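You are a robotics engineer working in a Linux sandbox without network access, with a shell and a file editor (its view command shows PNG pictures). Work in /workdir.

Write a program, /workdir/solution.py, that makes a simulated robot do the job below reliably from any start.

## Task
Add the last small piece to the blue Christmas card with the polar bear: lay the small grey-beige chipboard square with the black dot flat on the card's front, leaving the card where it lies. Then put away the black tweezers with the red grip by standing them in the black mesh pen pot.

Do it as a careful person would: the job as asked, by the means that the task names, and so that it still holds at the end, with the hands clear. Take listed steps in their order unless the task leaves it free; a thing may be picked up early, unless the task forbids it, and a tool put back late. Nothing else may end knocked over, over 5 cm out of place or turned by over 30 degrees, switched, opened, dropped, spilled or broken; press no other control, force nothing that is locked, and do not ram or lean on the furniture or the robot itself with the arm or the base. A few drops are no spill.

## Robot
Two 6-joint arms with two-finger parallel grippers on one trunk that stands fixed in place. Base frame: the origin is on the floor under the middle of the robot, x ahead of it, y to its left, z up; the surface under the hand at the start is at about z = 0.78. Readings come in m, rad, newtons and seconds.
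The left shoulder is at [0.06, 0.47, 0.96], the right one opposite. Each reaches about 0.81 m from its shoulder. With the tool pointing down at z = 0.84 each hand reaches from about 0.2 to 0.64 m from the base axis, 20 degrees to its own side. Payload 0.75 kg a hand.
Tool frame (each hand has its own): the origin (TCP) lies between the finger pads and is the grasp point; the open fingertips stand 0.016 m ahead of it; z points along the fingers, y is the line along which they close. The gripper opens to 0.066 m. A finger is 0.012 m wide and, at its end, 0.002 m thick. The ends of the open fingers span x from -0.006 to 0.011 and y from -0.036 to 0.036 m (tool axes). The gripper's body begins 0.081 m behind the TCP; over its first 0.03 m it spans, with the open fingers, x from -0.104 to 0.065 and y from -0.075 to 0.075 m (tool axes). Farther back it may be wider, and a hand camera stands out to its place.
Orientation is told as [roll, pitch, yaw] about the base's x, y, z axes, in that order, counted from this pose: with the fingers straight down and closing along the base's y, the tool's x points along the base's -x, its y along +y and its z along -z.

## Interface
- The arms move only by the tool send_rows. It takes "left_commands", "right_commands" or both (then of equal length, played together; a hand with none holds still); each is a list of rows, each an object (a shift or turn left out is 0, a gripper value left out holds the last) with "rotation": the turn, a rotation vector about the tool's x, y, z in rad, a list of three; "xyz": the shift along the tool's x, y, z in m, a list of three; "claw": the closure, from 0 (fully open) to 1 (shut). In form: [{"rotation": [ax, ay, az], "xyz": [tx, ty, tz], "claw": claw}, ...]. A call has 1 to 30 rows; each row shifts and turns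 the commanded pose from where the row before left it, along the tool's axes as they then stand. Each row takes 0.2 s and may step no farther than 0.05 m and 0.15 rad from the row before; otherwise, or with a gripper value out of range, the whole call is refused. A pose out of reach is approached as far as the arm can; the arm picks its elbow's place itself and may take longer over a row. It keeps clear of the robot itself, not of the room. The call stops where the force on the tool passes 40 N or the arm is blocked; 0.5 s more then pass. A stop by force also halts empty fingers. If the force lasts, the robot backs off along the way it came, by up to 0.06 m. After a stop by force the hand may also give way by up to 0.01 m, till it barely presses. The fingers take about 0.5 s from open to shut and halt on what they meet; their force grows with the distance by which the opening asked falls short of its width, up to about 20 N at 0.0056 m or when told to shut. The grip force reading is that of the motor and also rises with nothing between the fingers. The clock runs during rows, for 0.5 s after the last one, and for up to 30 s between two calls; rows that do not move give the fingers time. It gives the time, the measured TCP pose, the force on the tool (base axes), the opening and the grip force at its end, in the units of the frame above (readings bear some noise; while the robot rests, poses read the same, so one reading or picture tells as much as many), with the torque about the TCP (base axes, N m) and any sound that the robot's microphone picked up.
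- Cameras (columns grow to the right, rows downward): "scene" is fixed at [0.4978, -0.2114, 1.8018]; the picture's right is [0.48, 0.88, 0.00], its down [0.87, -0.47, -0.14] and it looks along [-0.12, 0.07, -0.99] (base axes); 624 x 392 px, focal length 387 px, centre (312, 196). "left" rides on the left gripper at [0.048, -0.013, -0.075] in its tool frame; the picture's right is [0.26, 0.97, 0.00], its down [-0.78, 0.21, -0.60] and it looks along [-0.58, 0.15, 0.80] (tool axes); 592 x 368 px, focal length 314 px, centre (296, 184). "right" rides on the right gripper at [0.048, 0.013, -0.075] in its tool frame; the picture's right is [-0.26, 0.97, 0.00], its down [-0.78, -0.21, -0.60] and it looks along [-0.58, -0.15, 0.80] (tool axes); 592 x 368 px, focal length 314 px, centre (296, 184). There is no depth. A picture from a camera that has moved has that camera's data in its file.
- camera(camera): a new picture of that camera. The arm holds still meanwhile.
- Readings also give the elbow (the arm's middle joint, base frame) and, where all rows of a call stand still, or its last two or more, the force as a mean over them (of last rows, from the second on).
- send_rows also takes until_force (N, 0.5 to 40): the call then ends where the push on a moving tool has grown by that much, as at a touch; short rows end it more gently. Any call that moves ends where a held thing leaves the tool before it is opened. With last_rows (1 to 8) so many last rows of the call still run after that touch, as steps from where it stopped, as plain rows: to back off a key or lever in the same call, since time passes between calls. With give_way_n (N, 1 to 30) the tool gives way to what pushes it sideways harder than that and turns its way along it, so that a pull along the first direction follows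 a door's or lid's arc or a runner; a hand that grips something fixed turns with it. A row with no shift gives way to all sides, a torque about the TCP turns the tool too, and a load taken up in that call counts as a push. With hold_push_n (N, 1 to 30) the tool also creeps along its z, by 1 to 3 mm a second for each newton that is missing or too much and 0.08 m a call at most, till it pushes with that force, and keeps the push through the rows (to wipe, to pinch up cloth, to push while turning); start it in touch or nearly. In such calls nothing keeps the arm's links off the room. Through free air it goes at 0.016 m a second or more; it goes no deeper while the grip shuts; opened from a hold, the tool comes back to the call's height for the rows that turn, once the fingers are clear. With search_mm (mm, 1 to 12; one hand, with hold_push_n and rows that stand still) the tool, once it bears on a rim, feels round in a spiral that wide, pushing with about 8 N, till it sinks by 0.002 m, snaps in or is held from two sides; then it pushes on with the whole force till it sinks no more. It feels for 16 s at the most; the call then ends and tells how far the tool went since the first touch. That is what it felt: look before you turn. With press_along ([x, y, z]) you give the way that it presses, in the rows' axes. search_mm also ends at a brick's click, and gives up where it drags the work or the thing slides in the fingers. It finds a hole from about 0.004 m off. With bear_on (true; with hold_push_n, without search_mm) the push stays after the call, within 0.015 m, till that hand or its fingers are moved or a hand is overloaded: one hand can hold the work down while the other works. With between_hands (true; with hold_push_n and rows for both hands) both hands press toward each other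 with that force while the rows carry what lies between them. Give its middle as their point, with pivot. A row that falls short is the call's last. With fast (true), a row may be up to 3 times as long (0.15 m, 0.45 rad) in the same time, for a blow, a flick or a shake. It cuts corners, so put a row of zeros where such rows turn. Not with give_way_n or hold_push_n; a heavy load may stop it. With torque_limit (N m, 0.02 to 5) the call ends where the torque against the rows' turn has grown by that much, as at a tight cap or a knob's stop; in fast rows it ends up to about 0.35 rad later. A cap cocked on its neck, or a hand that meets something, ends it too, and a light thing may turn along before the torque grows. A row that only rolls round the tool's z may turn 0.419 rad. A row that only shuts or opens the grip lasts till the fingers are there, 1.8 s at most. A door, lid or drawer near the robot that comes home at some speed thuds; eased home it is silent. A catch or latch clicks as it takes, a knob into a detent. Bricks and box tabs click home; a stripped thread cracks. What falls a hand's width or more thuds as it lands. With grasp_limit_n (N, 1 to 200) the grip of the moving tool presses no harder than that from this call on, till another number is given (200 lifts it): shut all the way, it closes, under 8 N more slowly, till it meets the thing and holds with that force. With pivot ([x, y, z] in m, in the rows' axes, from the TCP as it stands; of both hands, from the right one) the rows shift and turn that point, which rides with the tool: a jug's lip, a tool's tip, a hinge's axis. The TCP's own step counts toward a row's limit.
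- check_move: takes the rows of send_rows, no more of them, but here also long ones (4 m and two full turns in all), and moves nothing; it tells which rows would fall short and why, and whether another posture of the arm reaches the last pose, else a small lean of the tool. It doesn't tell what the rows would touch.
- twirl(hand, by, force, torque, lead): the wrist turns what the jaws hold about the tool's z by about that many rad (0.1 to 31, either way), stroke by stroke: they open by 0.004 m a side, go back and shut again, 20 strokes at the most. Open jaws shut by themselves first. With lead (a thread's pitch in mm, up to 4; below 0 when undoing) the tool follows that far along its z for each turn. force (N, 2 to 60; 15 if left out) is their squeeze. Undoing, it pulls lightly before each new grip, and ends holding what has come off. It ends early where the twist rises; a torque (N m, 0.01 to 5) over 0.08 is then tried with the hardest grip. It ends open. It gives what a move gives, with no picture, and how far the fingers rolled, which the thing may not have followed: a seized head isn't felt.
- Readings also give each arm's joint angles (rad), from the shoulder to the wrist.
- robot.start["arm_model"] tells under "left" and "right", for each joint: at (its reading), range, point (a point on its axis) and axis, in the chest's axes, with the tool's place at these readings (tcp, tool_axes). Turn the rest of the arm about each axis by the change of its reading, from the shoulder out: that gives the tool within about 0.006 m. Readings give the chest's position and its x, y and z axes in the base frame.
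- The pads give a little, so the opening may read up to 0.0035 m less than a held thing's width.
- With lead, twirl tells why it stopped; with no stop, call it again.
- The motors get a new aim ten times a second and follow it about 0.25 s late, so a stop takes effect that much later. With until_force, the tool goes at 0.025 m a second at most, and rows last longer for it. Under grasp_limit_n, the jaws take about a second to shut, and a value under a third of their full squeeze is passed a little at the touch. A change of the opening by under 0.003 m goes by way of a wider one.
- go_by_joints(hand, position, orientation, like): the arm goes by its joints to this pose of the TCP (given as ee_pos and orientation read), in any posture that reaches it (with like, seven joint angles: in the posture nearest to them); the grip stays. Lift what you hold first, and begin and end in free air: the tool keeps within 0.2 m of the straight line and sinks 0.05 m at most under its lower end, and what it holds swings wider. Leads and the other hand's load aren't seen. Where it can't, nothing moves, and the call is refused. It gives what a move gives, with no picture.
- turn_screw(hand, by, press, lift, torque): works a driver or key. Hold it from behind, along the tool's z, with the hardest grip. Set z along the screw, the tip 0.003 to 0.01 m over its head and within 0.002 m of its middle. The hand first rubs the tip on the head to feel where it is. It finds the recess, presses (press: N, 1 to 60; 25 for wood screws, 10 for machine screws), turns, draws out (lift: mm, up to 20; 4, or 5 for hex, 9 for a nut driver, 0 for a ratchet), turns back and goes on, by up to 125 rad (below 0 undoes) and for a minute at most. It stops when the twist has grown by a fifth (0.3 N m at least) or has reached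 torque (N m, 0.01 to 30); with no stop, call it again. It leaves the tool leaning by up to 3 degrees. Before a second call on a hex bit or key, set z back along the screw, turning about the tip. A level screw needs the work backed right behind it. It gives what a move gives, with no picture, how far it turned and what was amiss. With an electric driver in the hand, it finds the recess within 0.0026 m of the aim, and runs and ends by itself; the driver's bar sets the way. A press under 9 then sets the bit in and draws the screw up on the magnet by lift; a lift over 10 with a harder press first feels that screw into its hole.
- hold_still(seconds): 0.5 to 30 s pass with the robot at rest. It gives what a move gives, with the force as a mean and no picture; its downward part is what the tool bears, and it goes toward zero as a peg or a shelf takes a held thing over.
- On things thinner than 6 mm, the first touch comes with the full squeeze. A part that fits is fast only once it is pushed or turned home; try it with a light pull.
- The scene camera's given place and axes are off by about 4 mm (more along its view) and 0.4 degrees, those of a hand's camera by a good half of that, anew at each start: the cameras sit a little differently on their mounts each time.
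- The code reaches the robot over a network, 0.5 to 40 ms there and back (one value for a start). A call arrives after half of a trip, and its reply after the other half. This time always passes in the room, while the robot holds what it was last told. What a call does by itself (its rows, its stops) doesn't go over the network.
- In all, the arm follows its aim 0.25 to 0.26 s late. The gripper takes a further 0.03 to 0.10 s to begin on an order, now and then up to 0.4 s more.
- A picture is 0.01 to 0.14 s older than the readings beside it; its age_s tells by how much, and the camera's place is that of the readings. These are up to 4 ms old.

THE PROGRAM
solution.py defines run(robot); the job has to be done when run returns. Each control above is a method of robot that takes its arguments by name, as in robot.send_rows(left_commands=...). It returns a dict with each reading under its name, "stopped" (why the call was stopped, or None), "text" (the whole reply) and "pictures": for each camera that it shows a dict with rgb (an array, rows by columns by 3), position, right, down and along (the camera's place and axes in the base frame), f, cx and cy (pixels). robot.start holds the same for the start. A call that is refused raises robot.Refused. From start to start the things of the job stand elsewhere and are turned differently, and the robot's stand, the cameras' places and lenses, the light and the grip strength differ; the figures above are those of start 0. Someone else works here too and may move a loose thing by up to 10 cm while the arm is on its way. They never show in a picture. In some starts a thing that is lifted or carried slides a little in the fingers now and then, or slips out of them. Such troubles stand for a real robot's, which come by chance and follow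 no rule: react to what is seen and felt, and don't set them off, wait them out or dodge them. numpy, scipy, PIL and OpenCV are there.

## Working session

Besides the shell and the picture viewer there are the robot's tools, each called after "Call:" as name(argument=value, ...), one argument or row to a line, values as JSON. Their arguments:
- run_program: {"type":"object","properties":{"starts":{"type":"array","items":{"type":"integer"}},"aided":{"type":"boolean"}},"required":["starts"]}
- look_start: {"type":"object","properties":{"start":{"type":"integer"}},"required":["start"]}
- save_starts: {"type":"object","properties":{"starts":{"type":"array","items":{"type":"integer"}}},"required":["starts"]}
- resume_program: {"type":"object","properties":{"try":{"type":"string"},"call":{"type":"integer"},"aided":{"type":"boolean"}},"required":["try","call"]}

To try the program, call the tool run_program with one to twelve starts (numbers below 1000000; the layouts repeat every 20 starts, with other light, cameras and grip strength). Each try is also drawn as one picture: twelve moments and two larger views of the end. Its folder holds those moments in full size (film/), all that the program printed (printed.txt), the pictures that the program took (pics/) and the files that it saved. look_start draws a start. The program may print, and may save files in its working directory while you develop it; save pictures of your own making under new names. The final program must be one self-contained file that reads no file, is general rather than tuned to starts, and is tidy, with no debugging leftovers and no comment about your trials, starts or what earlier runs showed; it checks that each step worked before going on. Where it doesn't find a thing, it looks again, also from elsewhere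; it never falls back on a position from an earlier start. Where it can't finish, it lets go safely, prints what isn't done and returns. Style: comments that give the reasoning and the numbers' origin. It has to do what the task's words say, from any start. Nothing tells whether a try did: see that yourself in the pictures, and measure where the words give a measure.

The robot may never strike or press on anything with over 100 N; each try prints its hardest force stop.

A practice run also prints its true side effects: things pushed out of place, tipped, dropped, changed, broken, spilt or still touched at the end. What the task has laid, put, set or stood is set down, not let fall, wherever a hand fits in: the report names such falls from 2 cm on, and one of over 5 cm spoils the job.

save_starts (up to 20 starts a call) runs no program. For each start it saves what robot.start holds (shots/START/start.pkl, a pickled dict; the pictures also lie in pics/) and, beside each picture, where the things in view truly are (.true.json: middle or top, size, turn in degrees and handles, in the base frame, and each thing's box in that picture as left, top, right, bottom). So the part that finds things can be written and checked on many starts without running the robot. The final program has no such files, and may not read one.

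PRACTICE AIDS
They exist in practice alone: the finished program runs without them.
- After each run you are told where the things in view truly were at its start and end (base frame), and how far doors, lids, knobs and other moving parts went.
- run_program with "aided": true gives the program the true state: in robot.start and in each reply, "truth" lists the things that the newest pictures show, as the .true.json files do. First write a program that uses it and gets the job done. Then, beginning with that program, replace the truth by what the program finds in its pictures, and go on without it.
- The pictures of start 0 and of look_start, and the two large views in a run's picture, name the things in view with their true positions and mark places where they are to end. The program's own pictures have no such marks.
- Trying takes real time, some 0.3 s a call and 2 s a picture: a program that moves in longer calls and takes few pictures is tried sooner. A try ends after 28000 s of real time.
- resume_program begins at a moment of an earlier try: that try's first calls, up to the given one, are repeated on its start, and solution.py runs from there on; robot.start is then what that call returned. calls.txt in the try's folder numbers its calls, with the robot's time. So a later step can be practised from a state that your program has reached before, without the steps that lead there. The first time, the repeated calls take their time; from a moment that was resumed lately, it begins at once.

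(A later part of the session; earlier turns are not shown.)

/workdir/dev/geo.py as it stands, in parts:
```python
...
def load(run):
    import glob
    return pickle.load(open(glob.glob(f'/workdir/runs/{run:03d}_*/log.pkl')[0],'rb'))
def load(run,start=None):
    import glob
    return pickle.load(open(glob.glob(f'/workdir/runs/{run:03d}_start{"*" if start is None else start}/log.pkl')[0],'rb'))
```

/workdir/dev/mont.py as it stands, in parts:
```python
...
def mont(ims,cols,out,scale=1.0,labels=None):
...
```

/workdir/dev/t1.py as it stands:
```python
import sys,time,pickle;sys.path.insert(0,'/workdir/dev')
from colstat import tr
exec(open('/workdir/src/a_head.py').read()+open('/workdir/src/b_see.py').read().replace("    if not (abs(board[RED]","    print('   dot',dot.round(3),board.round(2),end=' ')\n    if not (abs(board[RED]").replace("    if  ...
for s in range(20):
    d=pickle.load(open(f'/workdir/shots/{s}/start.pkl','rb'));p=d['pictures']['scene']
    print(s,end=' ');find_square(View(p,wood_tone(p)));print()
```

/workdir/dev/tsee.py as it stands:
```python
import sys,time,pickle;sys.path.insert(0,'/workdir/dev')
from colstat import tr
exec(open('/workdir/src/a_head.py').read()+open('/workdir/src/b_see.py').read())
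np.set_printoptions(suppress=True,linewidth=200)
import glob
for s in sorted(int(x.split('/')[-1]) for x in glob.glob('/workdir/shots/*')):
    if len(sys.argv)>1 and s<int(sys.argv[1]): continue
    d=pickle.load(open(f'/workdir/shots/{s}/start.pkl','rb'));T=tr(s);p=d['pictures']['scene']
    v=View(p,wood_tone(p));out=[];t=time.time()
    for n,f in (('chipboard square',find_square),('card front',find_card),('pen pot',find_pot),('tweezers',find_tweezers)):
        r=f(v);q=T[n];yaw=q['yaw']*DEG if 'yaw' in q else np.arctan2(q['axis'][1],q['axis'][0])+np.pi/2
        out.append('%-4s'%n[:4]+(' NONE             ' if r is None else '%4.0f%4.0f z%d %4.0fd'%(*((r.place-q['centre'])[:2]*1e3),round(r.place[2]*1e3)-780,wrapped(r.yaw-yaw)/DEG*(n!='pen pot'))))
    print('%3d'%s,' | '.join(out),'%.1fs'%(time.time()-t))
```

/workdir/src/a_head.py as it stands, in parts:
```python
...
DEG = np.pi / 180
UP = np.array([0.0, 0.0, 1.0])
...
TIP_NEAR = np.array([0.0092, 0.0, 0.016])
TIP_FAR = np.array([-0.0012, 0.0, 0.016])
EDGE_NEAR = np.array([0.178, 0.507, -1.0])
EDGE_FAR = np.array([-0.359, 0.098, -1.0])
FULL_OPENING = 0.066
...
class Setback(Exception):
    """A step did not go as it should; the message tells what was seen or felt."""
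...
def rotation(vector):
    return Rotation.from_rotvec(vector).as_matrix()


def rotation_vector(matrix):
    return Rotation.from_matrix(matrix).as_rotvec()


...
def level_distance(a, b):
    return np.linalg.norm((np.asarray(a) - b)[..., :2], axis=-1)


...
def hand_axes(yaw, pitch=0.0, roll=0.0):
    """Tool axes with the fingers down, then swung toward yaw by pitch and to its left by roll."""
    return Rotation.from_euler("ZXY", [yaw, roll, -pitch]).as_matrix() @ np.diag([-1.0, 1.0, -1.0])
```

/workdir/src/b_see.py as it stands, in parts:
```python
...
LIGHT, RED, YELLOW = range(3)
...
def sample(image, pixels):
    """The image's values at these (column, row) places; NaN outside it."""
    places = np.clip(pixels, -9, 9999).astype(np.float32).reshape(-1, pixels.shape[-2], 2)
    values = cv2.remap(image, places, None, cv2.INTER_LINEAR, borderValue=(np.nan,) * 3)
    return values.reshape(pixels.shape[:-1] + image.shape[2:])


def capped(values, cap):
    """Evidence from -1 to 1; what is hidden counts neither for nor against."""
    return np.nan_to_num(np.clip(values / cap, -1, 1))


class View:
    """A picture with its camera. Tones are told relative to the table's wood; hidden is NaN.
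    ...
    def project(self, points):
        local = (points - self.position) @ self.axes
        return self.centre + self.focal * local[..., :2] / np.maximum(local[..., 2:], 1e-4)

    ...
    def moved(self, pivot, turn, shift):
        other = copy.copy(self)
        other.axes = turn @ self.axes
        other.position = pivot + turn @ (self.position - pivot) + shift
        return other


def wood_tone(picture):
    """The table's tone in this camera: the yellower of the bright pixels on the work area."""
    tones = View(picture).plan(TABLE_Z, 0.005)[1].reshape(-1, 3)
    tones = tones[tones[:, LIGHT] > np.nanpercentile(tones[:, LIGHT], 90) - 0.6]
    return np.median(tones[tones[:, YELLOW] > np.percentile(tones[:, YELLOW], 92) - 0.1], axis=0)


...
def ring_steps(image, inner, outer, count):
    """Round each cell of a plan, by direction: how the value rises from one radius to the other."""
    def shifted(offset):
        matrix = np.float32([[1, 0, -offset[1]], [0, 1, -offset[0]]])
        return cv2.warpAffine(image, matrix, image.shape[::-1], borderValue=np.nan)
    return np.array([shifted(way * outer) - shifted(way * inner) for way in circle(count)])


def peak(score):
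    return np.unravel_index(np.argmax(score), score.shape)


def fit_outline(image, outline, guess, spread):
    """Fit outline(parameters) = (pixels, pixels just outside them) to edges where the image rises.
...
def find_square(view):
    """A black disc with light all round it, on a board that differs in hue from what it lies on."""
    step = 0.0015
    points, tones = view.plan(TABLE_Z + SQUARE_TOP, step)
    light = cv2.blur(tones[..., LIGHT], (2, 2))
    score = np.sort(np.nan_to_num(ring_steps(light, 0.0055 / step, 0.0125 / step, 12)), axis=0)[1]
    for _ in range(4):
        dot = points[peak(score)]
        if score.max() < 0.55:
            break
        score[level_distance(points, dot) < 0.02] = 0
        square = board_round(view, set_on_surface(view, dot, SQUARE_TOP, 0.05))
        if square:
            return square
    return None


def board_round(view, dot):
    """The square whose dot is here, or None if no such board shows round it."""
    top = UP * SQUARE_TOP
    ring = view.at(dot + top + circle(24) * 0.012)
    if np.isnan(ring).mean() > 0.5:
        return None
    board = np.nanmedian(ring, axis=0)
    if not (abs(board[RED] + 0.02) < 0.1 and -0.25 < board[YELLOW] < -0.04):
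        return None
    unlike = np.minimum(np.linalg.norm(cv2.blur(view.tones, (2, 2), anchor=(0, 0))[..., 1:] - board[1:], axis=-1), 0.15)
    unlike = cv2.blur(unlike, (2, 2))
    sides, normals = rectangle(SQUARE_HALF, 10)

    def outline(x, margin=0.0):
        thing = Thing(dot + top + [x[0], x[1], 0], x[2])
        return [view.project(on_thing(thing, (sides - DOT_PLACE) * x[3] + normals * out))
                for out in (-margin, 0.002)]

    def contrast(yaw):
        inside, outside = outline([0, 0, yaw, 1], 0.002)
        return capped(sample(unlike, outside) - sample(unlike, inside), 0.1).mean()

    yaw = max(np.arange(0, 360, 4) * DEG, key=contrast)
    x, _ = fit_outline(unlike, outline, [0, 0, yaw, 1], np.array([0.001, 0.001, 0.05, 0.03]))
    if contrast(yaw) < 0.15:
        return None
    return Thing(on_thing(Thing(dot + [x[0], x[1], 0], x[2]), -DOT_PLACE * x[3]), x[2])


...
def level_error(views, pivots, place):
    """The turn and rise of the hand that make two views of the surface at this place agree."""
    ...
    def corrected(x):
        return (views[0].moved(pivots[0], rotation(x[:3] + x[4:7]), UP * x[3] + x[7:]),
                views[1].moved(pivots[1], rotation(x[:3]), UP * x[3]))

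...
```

```bash
cd /workdir/src; python3 - <<'EOF'
s=open('b_see.py').read()
s=s.replace("""    light = cv2.blur(tones[..., LIGHT], (2, 2))
    score = np.sort(np.nan_to_num(ring_steps(light, 0.0055 / step, 0.0125 / step, 12)), axis=0)[1]
""","""    rises = ring_steps(tones[..., LIGHT], 0.0055 / step, 0.0125 / step, 12)
    score = np.sort(np.nan_to_num(rises), axis=0)[1]
""")
s=s.replace("""        dot = points[peak(score)]
        if score.max() < 0.55:
            break
        score[level_distance(points, dot) < 0.02] = 0
""","""        if score.max() < 0.55:
            break
        near = level_distance(points, points[peak(score)]) < 0.02
        dot = points[near & (score > 0.6 * score.max())].mean(0)
        score[near] = 0
""")
s=s.replace("""    unlike = np.minimum(np.linalg.norm(cv2.blur(view.tones, (2, 2), anchor=(0, 0))[..., 1:] - board[1:], axis=-1), 0.15)
    unlike = cv2.blur(unlike, (2, 2))
""","""    hues = cv2.GaussianBlur(view.tones - board, (3, 3), 0)[..., [RED, YELLOW]]
    unlike = np.minimum(np.linalg.norm(hues, axis=-1), 0.15)
""")
open('b_see.py','w').write(s)
EOF
python3 ../dev/t1.py | cut -c1-100 | awk '{printf "%s %s %s | ", $1,$3,$NF}'; echo; python3 ../dev/tsee.py | cut -c1-28 | tr '\n' ' '
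cat > c_arm.py <<'EOF'
# ---------------------------------------------------------------- the arm

JOINTS = [0, 1, 3, 4, 5, 6]     # the readings have a seventh entry that does not move


class Kinematics:
    """One arm: a waist, a shoulder and an elbow, then a wrist whose three axes meet in a point."""

    def __init__(self, start, side):
        model = start["arm_model"][side]
        chest, chest_axes = np.array(start["chest position"]), np.array(start["chest axes"])
        self.points = np.array(model["point"])[JOINTS] @ chest_axes + chest
        self.axes = np.array(model["axis"])[JOINTS] @ chest_axes
        self.tcp = model["tcp"] @ chest_axes + chest
        self.tool = Rotation.from_matrix((model["tool_axes"] @ chest_axes).T).as_matrix()
        # From here on the model is told for all joints at zero.
        self.tcp, self.tool, self.points, self.axes = self.chain(-np.array(model["at"])[JOINTS])
        self.limits = np.array(model["range"])[JOINTS] + [0.1, -0.1]
        # A nearly straight elbow makes friction read as a large force, a nearly straight wrist
        # spins its two rolls, and a fully bent one brings the gripper up to the forearm.
        self.limits[2, 0] = 0.45
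        self.limits[4] = 0.25, 2.03

    def chain(self, joints):
        """The TCP, the tool's axes, and a point on each joint's axis with that axis."""
        turn, shift, points, axes = np.eye(3), np.zeros(3), [], []
        for point, axis, step in zip(self.points, self.axes, rotation(self.axes * joints[:, None])):
            points.append(turn @ point + shift)
            axes.append(turn @ axis)
            turn, shift = turn @ step, shift + turn @ (point - step @ point)
        return turn @ self.tcp + shift, turn @ self.tool, np.array(points), np.array(axes)

    def forward(self, joints):
        return self.chain(joints)[:2]

    def inverse(self, position, axes):
        """The joints for a pose, elbow up and wrist bent down; stretched if it is too far."""
        shoulder, elbow, wrist = self.points[[1, 2, 4]]
        aim = position + axes @ self.tool.T @ (wrist - self.tcp) - shoulder
        upper, fore = (complex(link[0], link[2]) for link in (elbow - shoulder, wrist - elbow))
        span = complex(np.hypot(*aim[:2]), aim[2])
        cosine = (abs(span) ** 2 - abs(upper) ** 2 - abs(fore) ** 2) / (2 * abs(upper * fore))
        bend = np.angle(fore / upper) + np.arccos(np.clip(cosine, -1, 1))
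        dip = np.angle((upper + fore * np.exp(-1j * bend)) / span)
        joints = np.array([np.arctan2(aim[1], aim[0]) * np.sign(self.axes[0, 2]), dip, bend, 0, 0, 0])
        basis = np.column_stack([self.axes[3], self.axes[4], np.cross(self.axes[3], self.axes[4])])
        rest = self.tool @ self.forward(joints)[1].T @ axes @ self.tool.T
        joints[3:] = Rotation.from_matrix(basis.T @ rest @ basis).as_euler("XYX")
        joints[5] *= np.sign(self.axes[3] @ self.axes[5])
        return joints

    def allows(self, joints):
        return bool(np.all((joints > self.limits[:, 0]) & (joints < self.limits[:, 1])))

    def lag(self, joints):
        """How far each joint's command is from the joint: by sag, and either way by friction.

        The figures are fitted to the readings; both grow with the lever that the weight has.
        """
        tcp, _, points, axes = self.chain(joints)
        outward = np.cross(axes[1], UP)
        arm, forearm = (points[4] - points[1]) @ outward - 0.45, (tcp - points[2]) @ outward - 0.3
        sag = [0, -0.017 - 0.05 * arm, -0.006 - 0.056 * forearm, -0.001, -0.001, 0]
        friction = [0.0026, 0.02 + 0.03 * arm, 0.008, 0.0036, 0.005, 0.0033]
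        return np.array(sag), np.array(friction)


def on_finger(points, side, opening):
    """Points of a finger in tool axes; side is the sign of that finger's y."""
    return (np.asarray(points) + [0, opening / 2, 0]) * [1, side, 1]


def camera_mount(view, opening):
    """Where the hand's camera truly sits, from the fingertips' outline in a view in tool axes."""
    corners = np.array([TIP_NEAR + 0.018 * EDGE_NEAR, TIP_NEAR, TIP_FAR, TIP_FAR + 0.015 * EDGE_FAR])
    shares = np.linspace(0.15, 0.85, 10)[:, None]
    edge = np.vstack([a + (b - a) * shares for a, b in zip(corners, corners[1:])])
    points = np.vstack([on_finger(edge, side, opening) for side in (-1, 1)])
    along = np.gradient(view.project(points).reshape(2, 3, -1, 2), axis=2)
    normals = (along[..., ::-1] * [1, -1] * np.reshape([1, -1], (2, 1, 1, 1))).reshape(-1, 2)
    normals /= np.linalg.norm(normals, axis=1, keepdims=True)

    def outline(shift):
        pixels = view.project(points - shift)
        return pixels, pixels + normals

    light = np.exp(view.tones[..., LIGHT])
    shifts = np.mgrid[-8:9, -8:9, -8:9].reshape(3, -1).T * 0.001
    pixels = outline(shifts[:, None])[0]
    score = capped(np.log(sample(light, pixels + 3 * normals) / sample(light, pixels - 3 * normals)), 0.7)
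    shift, share = fit_outline(light, outline, shifts[score.sum(1).argmax()], np.full(3, 0.003))
    return view.position + shift, share


class Arm:
    """One arm with its camera. Poses in and out are true ones, as far as they are known."""

    def __init__(self, robot, side):
        self.robot, self.side, self.reply = robot, side, robot.start
        self.model = Kinematics(robot.start, side)
        self.shoulder = self.model.points[1]
        self.twist, self.rise = np.eye(3), 0.0      # from the read pose to the true one
        # At rest the shoulder and the elbow hang this much under their command.
        self.command = self.joints + [0, -0.009, -0.006, 0, 0, 0]
        self.learnt_lag = np.zeros((2, 6))          # beyond the model's, turning back and forth
        picture = robot.start["pictures"][side]
        self.wood = wood_tone(picture)
        position, axes = self.read_pose
        self.given_mount = View(picture, self.wood).moved(position, axes.T, -position)
        self.mount, self.mount_quality = camera_mount(self.given_mount, self.opening)

    @property
    def read_pose(self):
        turn = Rotation.from_euler("xyz", self.reply[self.side + "_orientation"]).as_matrix()
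        return np.array(self.reply[self.side + "_ee_pos"]), turn @ hand_axes(0.0)

    @property
    def pose(self):
        position, axes = self.read_pose
        return position + UP * self.rise, self.twist @ axes

    @property
    def joints(self):
        return self.model.inverse(*self.read_pose)

    @property
    def opening(self):
        return self.reply[self.side + "_width"]

    def joints_for(self, position, axes):
        return self.model.inverse(position - UP * self.rise, self.twist.T @ axes)

    def reaches(self, position, axes):
        return self.model.allows(self.joints_for(position, axes))

    def bearing(self, place):
        return np.arctan2(*(place - self.shoulder)[1::-1])

    # ---- moving

    def send(self, commands, claw=None, **options):
        """Play joint commands as rows, one each."""
        for first in range(0, len(commands), 30):
            rows = []
            for command in commands[first:first + 30]:
                (p0, r0), (p1, r1) = self.model.forward(self.command), self.model.forward(command)
                rows.append({"xyz": (r0.T @ (p1 - p0)).tolist(),
                             "rotation": rotation_vector(r0.T @ r1).tolist(),
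                             **({} if claw is None else {"claw": claw})})
                self.command = command
            self.reply = self.robot.send_rows(**{self.side + "_commands": rows}, **options)
            if self.reply["stopped"] or "out of reach" in self.reply["text"]:
                self.command = self.joints
                raise Setback(self.reply["stopped"] or f"the {self.side} arm fell short")

    def path(self, position, axes, speed):
        """Joints along the straight line to a pose, one set a row; an arc if that is out of reach."""
        start, goal = self.joints, self.joints_for(position, axes)
        if not self.model.allows(goal):
            raise Setback(f"the {self.side} hand cannot reach {np.round(position, 3)}")
        begin, end = self.model.forward(start)[0], self.model.forward(goal)[0]
        # A row takes 0.2 s; the joints may turn 3 rad for each metre of that speed.
        length = max(np.linalg.norm(end - begin), np.linalg.norm(goal - start) / 3)
        count = int(length / (0.2 * speed)) + 1
        # The last row's way is spread over three, so that the arm does not swing on.
        shares = (np.r_[1:count, count - 0.45, count - 0.15, count] / count)[:, None]
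        arc = start + (goal - start) * shares
        line = np.array([self.model.inverse(point, self.model.forward(joints)[1])
                         for point, joints in zip(begin + (end - begin) * shares, arc)])
        margin = np.minimum(line - self.model.limits[:, 0], self.model.limits[:, 1] - line)
        return np.vstack([start, line if margin.min() > -0.08 else arc])

    def follow(self, path):
        """Lead each joint by its lag, the way that it turns. Gives the ways that they last turned."""
        ways, commands = np.zeros(6), [self.command]
        anchor = path[0]
        for joints in path[1:]:
            # Less than a step of the encoders (1.5 mrad) is not worth crossing the friction for.
            turning = np.abs(joints - anchor) > 0.001
            ways = np.where(turning, np.sign(joints - anchor), ways)
            anchor = np.where(turning, joints, anchor)
            sag, friction = self.model.lag(joints)
            learnt = self.learnt_lag.mean(0) + ways * np.diff(self.learnt_lag, axis=0)[0] / 2
            command = joints + sag + ways * friction + learnt
            (p0, r0), (p1, r1) = self.model.forward(commands[-1]), self.model.forward(command)
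            size = max(np.linalg.norm(p1 - p0) / 0.047, np.linalg.norm(rotation_vector(r0.T @ r1)) / 0.14)
            commands += list(np.linspace(commands[-1], command, int(size) + 2)[1:])
        self.send(commands[1:])
        return ways

    def move(self, position, axes, speed=0.18, within=0.004):
        """Go through free air to a pose, and correct until the readings are this close to it."""
        for _ in range(4):
            path = self.path(position, axes, speed)
            ways = self.follow(path)
            short = np.clip(path[-1] - self.joints, -0.008, 0.008)
            self.learnt_lag += 0.6 * short * [ways < 0, ways > 0]
            self.learnt_lag = np.clip(self.learnt_lag, -0.025, 0.025)
            if np.linalg.norm(self.pose[0] - position) < within:
                return
        if np.linalg.norm(self.pose[0] - position) > within + 0.006:
            raise Setback(f"the {self.side} hand is held up on its way")

    def shift(self, offset, **options):
        position, axes = self.pose
        self.move(position + offset, axes, **options)

    def touch_down(self, position, axes, press):
        """Lower onto a surface expected at this pose, until the hand stays `press` above its aim.

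        The force readings are mostly friction, but the soft arm is a spring of under 1 N a mm.
        Gives how far above the expected height the hand has stopped.
        """
        for depth in np.arange(press + 0.001, press + 0.012, 0.002):
            self.follow(self.path(position - UP * depth, axes, 0.02))
            above = self.pose[0][2] - position[2]
            if above + depth > press:
                return above
        raise Setback("no surface was felt where it was seen")

    def set_opening(self, opening, **options):
        self.send([self.command] * 2, float(np.clip(1 - opening / FULL_OPENING, 0, 1)), **options)

    def grip(self, force):
        """Shut the fingers with this force, wait until they stand, and give their opening."""
        for _ in range(5):
            before = self.opening
            self.set_opening(0.0, grasp_limit_n=force)
            if abs(before - self.opening) < 0.0004:
                break
        return self.opening

    # ---- looking

    def look(self):
        """A view from the hand with the fingers blanked out; view.hand is the hand's pose then."""
        view = View(self.robot.camera(camera=self.side)["pictures"][self.side], self.wood)
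        axes = view.axes @ self.given_mount.axes.T
        position = view.position - axes @ self.given_mount.position
        if self.mount_quality < 0.95 and self.opening > 0.06:
            again = camera_mount(view.moved(position, axes.T, -position), self.opening)
            if again[1] > self.mount_quality:
                self.mount, self.mount_quality = again
        view.position = position + axes @ self.mount
        blade = [TIP_NEAR, TIP_FAR, TIP_NEAR + 0.065 * EDGE_NEAR, TIP_FAR + 0.085 * EDGE_FAR,
                 [-0.02, 0.07, -0.05]]
        root = [[0.016, 0.024, -0.029], [0.016, 0.09, -0.029], [-0.02, 0.07, -0.05]]
        hidden = np.zeros(view.tones.shape[:2], np.uint8)
        for side in (-1, 1):
            for part in (blade, root):
                pixels = view.project(position + on_finger(part, side, self.opening) @ axes.T)
                cv2.fillConvexPoly(hidden, cv2.convexHull(np.int32(np.round(pixels))), 1)
        view.tones[cv2.dilate(hidden, np.ones((5, 5))) > 0] = np.nan
        view = view.moved(position, self.twist, UP * self.rise)
        view.hand = position + UP * self.rise, self.twist @ axes
        return view

    def level(self, first, second, place):
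        """Correct the hand's pose from two views of the surface here; gives the second, corrected."""
        position, axes = second.hand
        turn, rise = level_error((first, second), (first.hand[0], position), place)
        if np.linalg.norm(rotation_vector(turn @ self.twist)) > 12 * DEG or abs(self.rise + rise) > 0.02:
            raise Setback("the pictures give no likely tilt and height of the hand")
        self.twist, self.rise = turn @ self.twist, self.rise + rise
        view = second.moved(position, turn, UP * rise)
        view.hand = position + UP * rise, turn @ axes
        return view


EOF
cat > ../dev/tarm.py <<'EOF'
import sys,time,pickle;sys.path.insert(0,'/workdir/dev')
from geo import load,mont
exec(''.join(open('/workdir/src/'+f).read() for f in ('a_head.py','b_see.py','c_arm.py')))
np.set_printoptions(suppress=True,linewidth=200)
class Fake:
    def camera(s,camera): return s.r
def show(v):
    t=np.nan_to_num(v.tones,nan=-9);g=t[...,0]+(t[...,2]-t[...,1])/3
    return np.clip(np.dstack([np.exp(g-t[...,2])*120,np.exp(g)*150,np.exp(g+t[...,1])*165]),0,255).astype('uint8')
if __name__=='__main__':
  for s in range(20):
    F=Fake();F.start=pickle.load(open(f'/workdir/shots/{s}/start.pkl','rb'));o=[]
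    for h in ('left','right'):
        A=Arm(F,h);o+=[((A.mount-A.given_mount.position)*1e3).round(1),round(A.mount_quality,2),np.abs(A.joints-np.array(F.start[h+'_joint angles'])[JOINTS]).max().round(4),np.abs(A.model.forward(A.joints)[0]-A.read_pose[0]).max().round(4),A.wood.round(2)]
    if s%3==0 or min(o[1],o[6])<.9: print(s,*o)
  for s in (1,7,2,23):
    L=load(3,s);F=Fake();F.start=L[0]['r']
    for h,f,prs in (('left',find_square,[(1,2),(9,10)]),('right',find_tweezers,[(5,6),(9,8)])):
        A=Arm(F,h);E=[e for e in L if e['tag']=='pic' and e['cam']==h]
        def look(i): F.r=E[i]['r'];A.reply=E[i]['last'];return A.look()
        for i,j in prs:
            t=time.time();th=f(look(i));v=A.level(look(i),look(j),th.place)
            print(s,h,(rotation_vector(A.twist)/DEG).round(2),round(A.rise*1e3,1),[(None if x is None else ((x.place*1e3).round(1).tolist(),round(float(x.yaw/DEG),1))) for x in (f(look(i)),f(v))],round(time.time()-t,1))
  L=load(2);F.start=L[0]['r'];ims=[]
  for h in ('left','right'):
    A=Arm(F,h);E=[e for e in L if e['tag']=='pic' and e['cam']==h]
    for i in ((3,5,6,7) if h=='left' else (3,4)): ims.append(show(look(i)))
  mont(ims,3,'/tmp/a.png',.7)
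EOF
echo; python3 ../dev/tarm.py
```

```text
0 1.46 0.43 | 1 1.08 0.55 | 2 1.64 0.44 | 3 1.27 0.42 | 4 1.40 0.44 | 5 0.85 0.43 | 6 1.39 0.40 | 7 1.02 0.41 | 8 1.40 0.37 | 9 0.85 0.61 | 10 1.46 0.47 | 11 1.30 0.46 | 12 1.19 0.56 | 13 1.41 0.62 | 14 1.73 0.46 | 15 1.62 0.48 | 16 1.66 0.51 | 17 1.41 0.39 | 18 1.45 0.43 | 19 1.11 0.49 | 
  0 chip   3  -7 z0   -0d |    1 chip   4   4 z0    1d |    2 chip   6  -1 z0   -2d |    3 chip   4   1 z0    1d |    4 chip  -2  -1 z0    1d |    5 chip  11   4 z0   -2d |    6 chip  -5  -4 z0    8d |    7 chip   3   2 z0    2d |    8 chip  -4   1 z0    4d |    9 chip   6  -1 z0   -0d |   10 chip   1   6 z0    0d |   11 chip  -0  -8 z0   -1d |   12 chip  -0  -4 z0   -0d |   13 chip   1  -2 z0   -0d |   14 chip   5  -6 z0    9d |   15 chip   3  -3 z0   -0d |   16 chip  -0   2 z0    1d |   17 chip   1   8 z0   -4d |   18 chip   9  -8 z0   -3d |   19 chip  -9   2 z0   -2d |  
0 [-2.1  1.   1.9] 1.0 0.0041 0.0001 [4.86 0.13 0.18] [ 0.7 -2.3 -0.6] 1.0 0.0022 0.0001 [4.92 0.16 0.18]
3 [ 5.3 -0.7 -1.4] 0.95 0.0022 0.0 [4.92 0.18 0.24] [ 1.9 -3.4  0.6] 1.0 0.0012 0.0 [4.72 0.17 0.25]
6 [-0.7  0.4  0.3] 0.63 0.0028 0.0002 [4.75 0.19 0.25] [1.4 0.6 0. ] 1.0 0.0017 0.0 [4.67 0.21 0.27]
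9 [-1.  -0.9  5.2] 0.95 0.0051 0.0001 [4.88 0.15 0.2 ] [0.7 0.7 5.7] 0.98 0.0016 0.0001 [4.72 0.11 0.17]
12 [-4.6  0.3  4. ] 1.0 0.0016 0.0001 [4.98 0.1  0.16] [-0.5  0.5  0.5] 0.93 0.0016 0.0001 [5.12 0.05 0.12]
13 [-1.8 -1.9  1.2] 1.0 0.0025 0.0 [4.91 0.1  0.21] [-1.1  0.6 -0.8] 0.73 0.0021 0.0 [4.94 0.16 0.23]
15 [ 1.6  0.2 -1.8] 0.92 0.0024 0.0001 [5.09 0.13 0.25] [-0.3 -1.7  2. ] 1.0 0.0023 0.0001 [4.83 0.15 0.29]
16 [-1.1  1.5 -0. ] 1.0 0.0029 0.0002 [4.68 0.17 0.28] [-0.9  0.8  0.8] 0.77 0.0022 0.0001 [4.88 0.14 0.25]
18 [-2.6  2.9  1.4] 0.98 0.0025 0.0001 [4.78 0.12 0.22] [-1.   1.2  1.4] 0.97 0.0009 0.0 [4.78 0.18 0.24]
1 left [-1.2   0.73  1.59] -0.9 [([403.7, 143.5, 780.0], 320.7), ([403.4, 143.6, 780.0], 320.5)] 0.8
1 left [-1.72  0.86  1.72] 0.2 [([403.6, 143.3, 780.0], 320.9), ([403.8, 143.1, 780.0], 320.5)] 0.6
1 right [ 1.56  4.   -2.62] -1.2 [([687.7, -182.9, 786.0], 76.7), ([688.1, -183.1, 786.0], 76.6)] 0.7
1 right [ 3.59  6.54 -2.79] 0.2 [([685.2, -187.5, 786.0], 74.9), ([685.9, -185.9, 786.0], 74.6)] 0.7
7 left [-2.03  1.78  3.53] -0.6 [([410.4, 148.4, 780.0], 258.8), ([409.9, 149.0, 780.0], 258.3)] 0.7
7 left [-2.04  1.22  4.78] -0.1 [([411.1, 149.7, 780.0], 259.7), ([411.3, 149.1, 780.0], 260.0)] 0.7
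7 right [-0.75  0.52  0.57] 1.1 [([687.3, -140.8, 786.0], 76.2), ([687.9, -140.0, 786.0], 76.1)] 0.6
7 right [-0.52  0.62  0.52] 1.2 [([688.6, -138.9, 786.0], 75.7), ([688.7, -138.8, 786.0], 75.6)] 0.6
2 left [ 0.2  -1.98 -2.43] -0.9 [([391.3, 159.6, 780.0], 161.2), ([391.5, 159.2, 780.0], 161.2)] 0.7
2 left [ 0.41 -2.01 -2.95] -0.8 [([390.9, 158.0, 780.0], 160.7), ([391.0, 159.0, 780.0], 160.9)] 0.7
2 right [ 1.72  0.76 -2.87] 1.1 [([687.0, -187.4, 786.0], 76.5), ([687.2, -187.8, 786.0], 76.5)] 0.6
2 right [ 2.42  2.03 -4.29] 1.5 [([688.3, -186.3, 786.0], 75.0), ([688.3, -186.2, 786.0], 74.6)] 0.6
23 left [-2.95  1.67  2.09] 2.2 [([385.4, 51.0, 780.0], -1.3), ([384.6, 51.2, 780.0], -1.6)] 0.7
23 left [-3.    1.86  2.97] 3.2 [([384.8, 51.7, 780.0], -0.4), ([384.9, 52.1, 780.0], -0.5)] 0.6
23 right [-1.92  0.43  3.61] -0.5 [([688.5, -189.6, 786.0], 75.8), ([688.0, -189.0, 786.0], 75.9)] 0.6
23 right [-2.09 -0.49  3.11] 0.0 [([689.7, -189.6, 786.0], 75.7), ([690.3, -189.6, 786.0], 75.3)] 0.6
```

View /tmp/a.png

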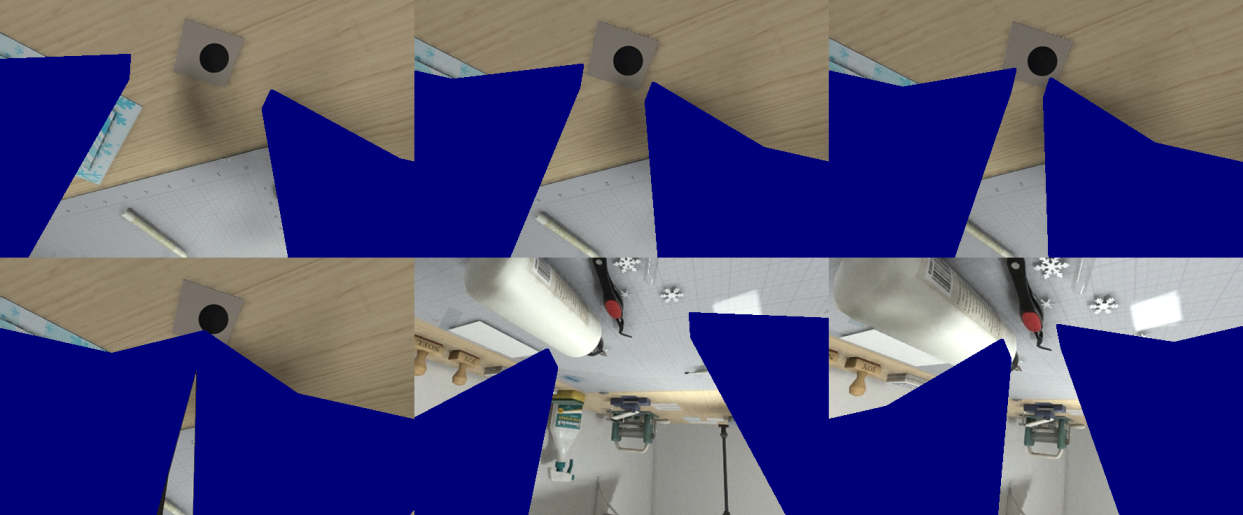

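```bash
cd /workdir; ls; ls src dev runs; cat src/a_head.py
```

```text
dev
pics
runs
shots
solution.py
src
start0
dev:
canon.py
colstat.py
explib.py
fing.py
fing2.py
geo.py
kin.py
lagfit.py
mont.py
plane.py
sqcal.py
t1.py
tarm.py
tsee.py

runs:
002_start1
003_start1
003_start2
003_start23
003_start7

src:
a_head.py
b_see.py
c_arm.py
"""Lay the chipboard square on the Christmas card, then stand the tweezers in the pen pot.

The fixed camera tells roughly where things are. The arm's readings are degrees off, so
before a grasp the hand finds its true tilt and height from two pictures of the table's
texture, and from then on it steers by its own camera. Each thing is looked at again just
before it is touched, and each step is checked and, if need be, done again.

Lengths are in metres and angles in radians, in the base frame unless told otherwise.
"""
import copy
from collections import namedtuple

import cv2
import numpy as np
from scipy.ndimage import gaussian_filter1d
from scipy.optimize import least_squares
from scipy.spatial.transform import Rotation

DEG = np.pi / 180
UP = np.array([0.0, 0.0, 1.0])

# The room. The table's height is given; the cutting mat on it is 6 mm thick.
TABLE_Z = 0.780
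MAT_Z = 0.786
# Middle and half size of the part of the table that the arms can get to.
WORK_MIDDLE = (0.54, -0.05)
WORK_HALF = (0.32, 0.58)

# The things' shapes, measured in rectified close-up pictures.
SQUARE_HALF = np.array([0.0165, 0.018])
SQUARE_TOP = 0.001
DOT_PLACE = np.array([0.0, 0.0045, 0.0])    # from the square's middle
DOT_RADIUS = 0.009
CARD_HALF = np.array([0.0695, 0.0535])      # the card's x runs from its fold to the greeting
CARD_TOP = 0.005                            # its raised middle panel
STAMP_X = -0.0125                           # the dark blue frame round the bear
STAMP_HALF = np.array([0.0235, 0.0195])
# The ribbon bow reaches to (-3, -9) mm on the card; here the square lies flat beside it.
LAY_PLACE = np.array([-0.014, 0.011, 0.0])
# Along the tweezers, from the middle of the red pad toward the points.
TAIL_X, RIVET_X, WAIST_X, POINTS_X = -0.061, -0.054, -0.031, 0.059
PAD_HALF = np.array([0.0145, 0.007])
PAD_TOP = 0.009
POT_RADIUS = 0.039                          # middle of the rim's wire
POT_FOOT_RADIUS = 0.035
POT_HEIGHT = 0.098
POT_FLOOR = 0.003

# The hand, in tool axes, with y counted outward from a finger's inner face: the two corners
# of a fingertip and the edges that run back from them, triangulated with the hand's camera.
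TIP_NEAR = np.array([0.0092, 0.0, 0.016])
TIP_FAR = np.array([-0.0012, 0.0, 0.016])
EDGE_NEAR = np.array([0.178, 0.507, -1.0])
EDGE_FAR = np.array([-0.359, 0.098, -1.0])
FULL_OPENING = 0.066

# A thing's middle at the height of the surface that it lies on, and its turn about z.
Thing = namedtuple("Thing", "place yaw")


class Setback(Exception):
    """A step did not go as it should; the message tells what was seen or felt."""


# ---------------------------------------------------------------- geometry

def rotation(vector):
    return Rotation.from_rotvec(vector).as_matrix()


def rotation_vector(matrix):
    return Rotation.from_matrix(matrix).as_rotvec()


def heading(angle):
    """Level unit vectors at these angles from the x axis."""
    return np.stack([np.cos(angle), np.sin(angle), np.zeros_like(angle)], -1)


def circle(count):
    return heading(np.linspace(0, 2 * np.pi, count, endpoint=False))


def wrapped(angle, period=2 * np.pi):
    return (angle + period / 2) % period - period / 2


def level_distance(a, b):
    return np.linalg.norm((np.asarray(a) - b)[..., :2], axis=-1)


def on_thing(thing, points):
    """Points given in a thing's own axes, in the base frame."""
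    return thing.place + np.asarray(points) @ rotation(UP * thing.yaw).T


def rectangle(half, count):
    """Points along a rectangle's sides, clear of its corners, and their outward normals."""
    normals = np.repeat(circle(4), count, axis=0)
    along = np.tile(np.linspace(-0.8, 0.8, count), 4)[:, None] * np.cross(UP, normals)
    return (normals + along) * [*half, 0], normals


def hand_axes(yaw, pitch=0.0, roll=0.0):
    """Tool axes with the fingers down, then swung toward yaw by pitch and to its left by roll."""
    return Rotation.from_euler("ZXY", [yaw, roll, -pitch]).as_matrix() @ np.diag([-1.0, 1.0, -1.0])
```

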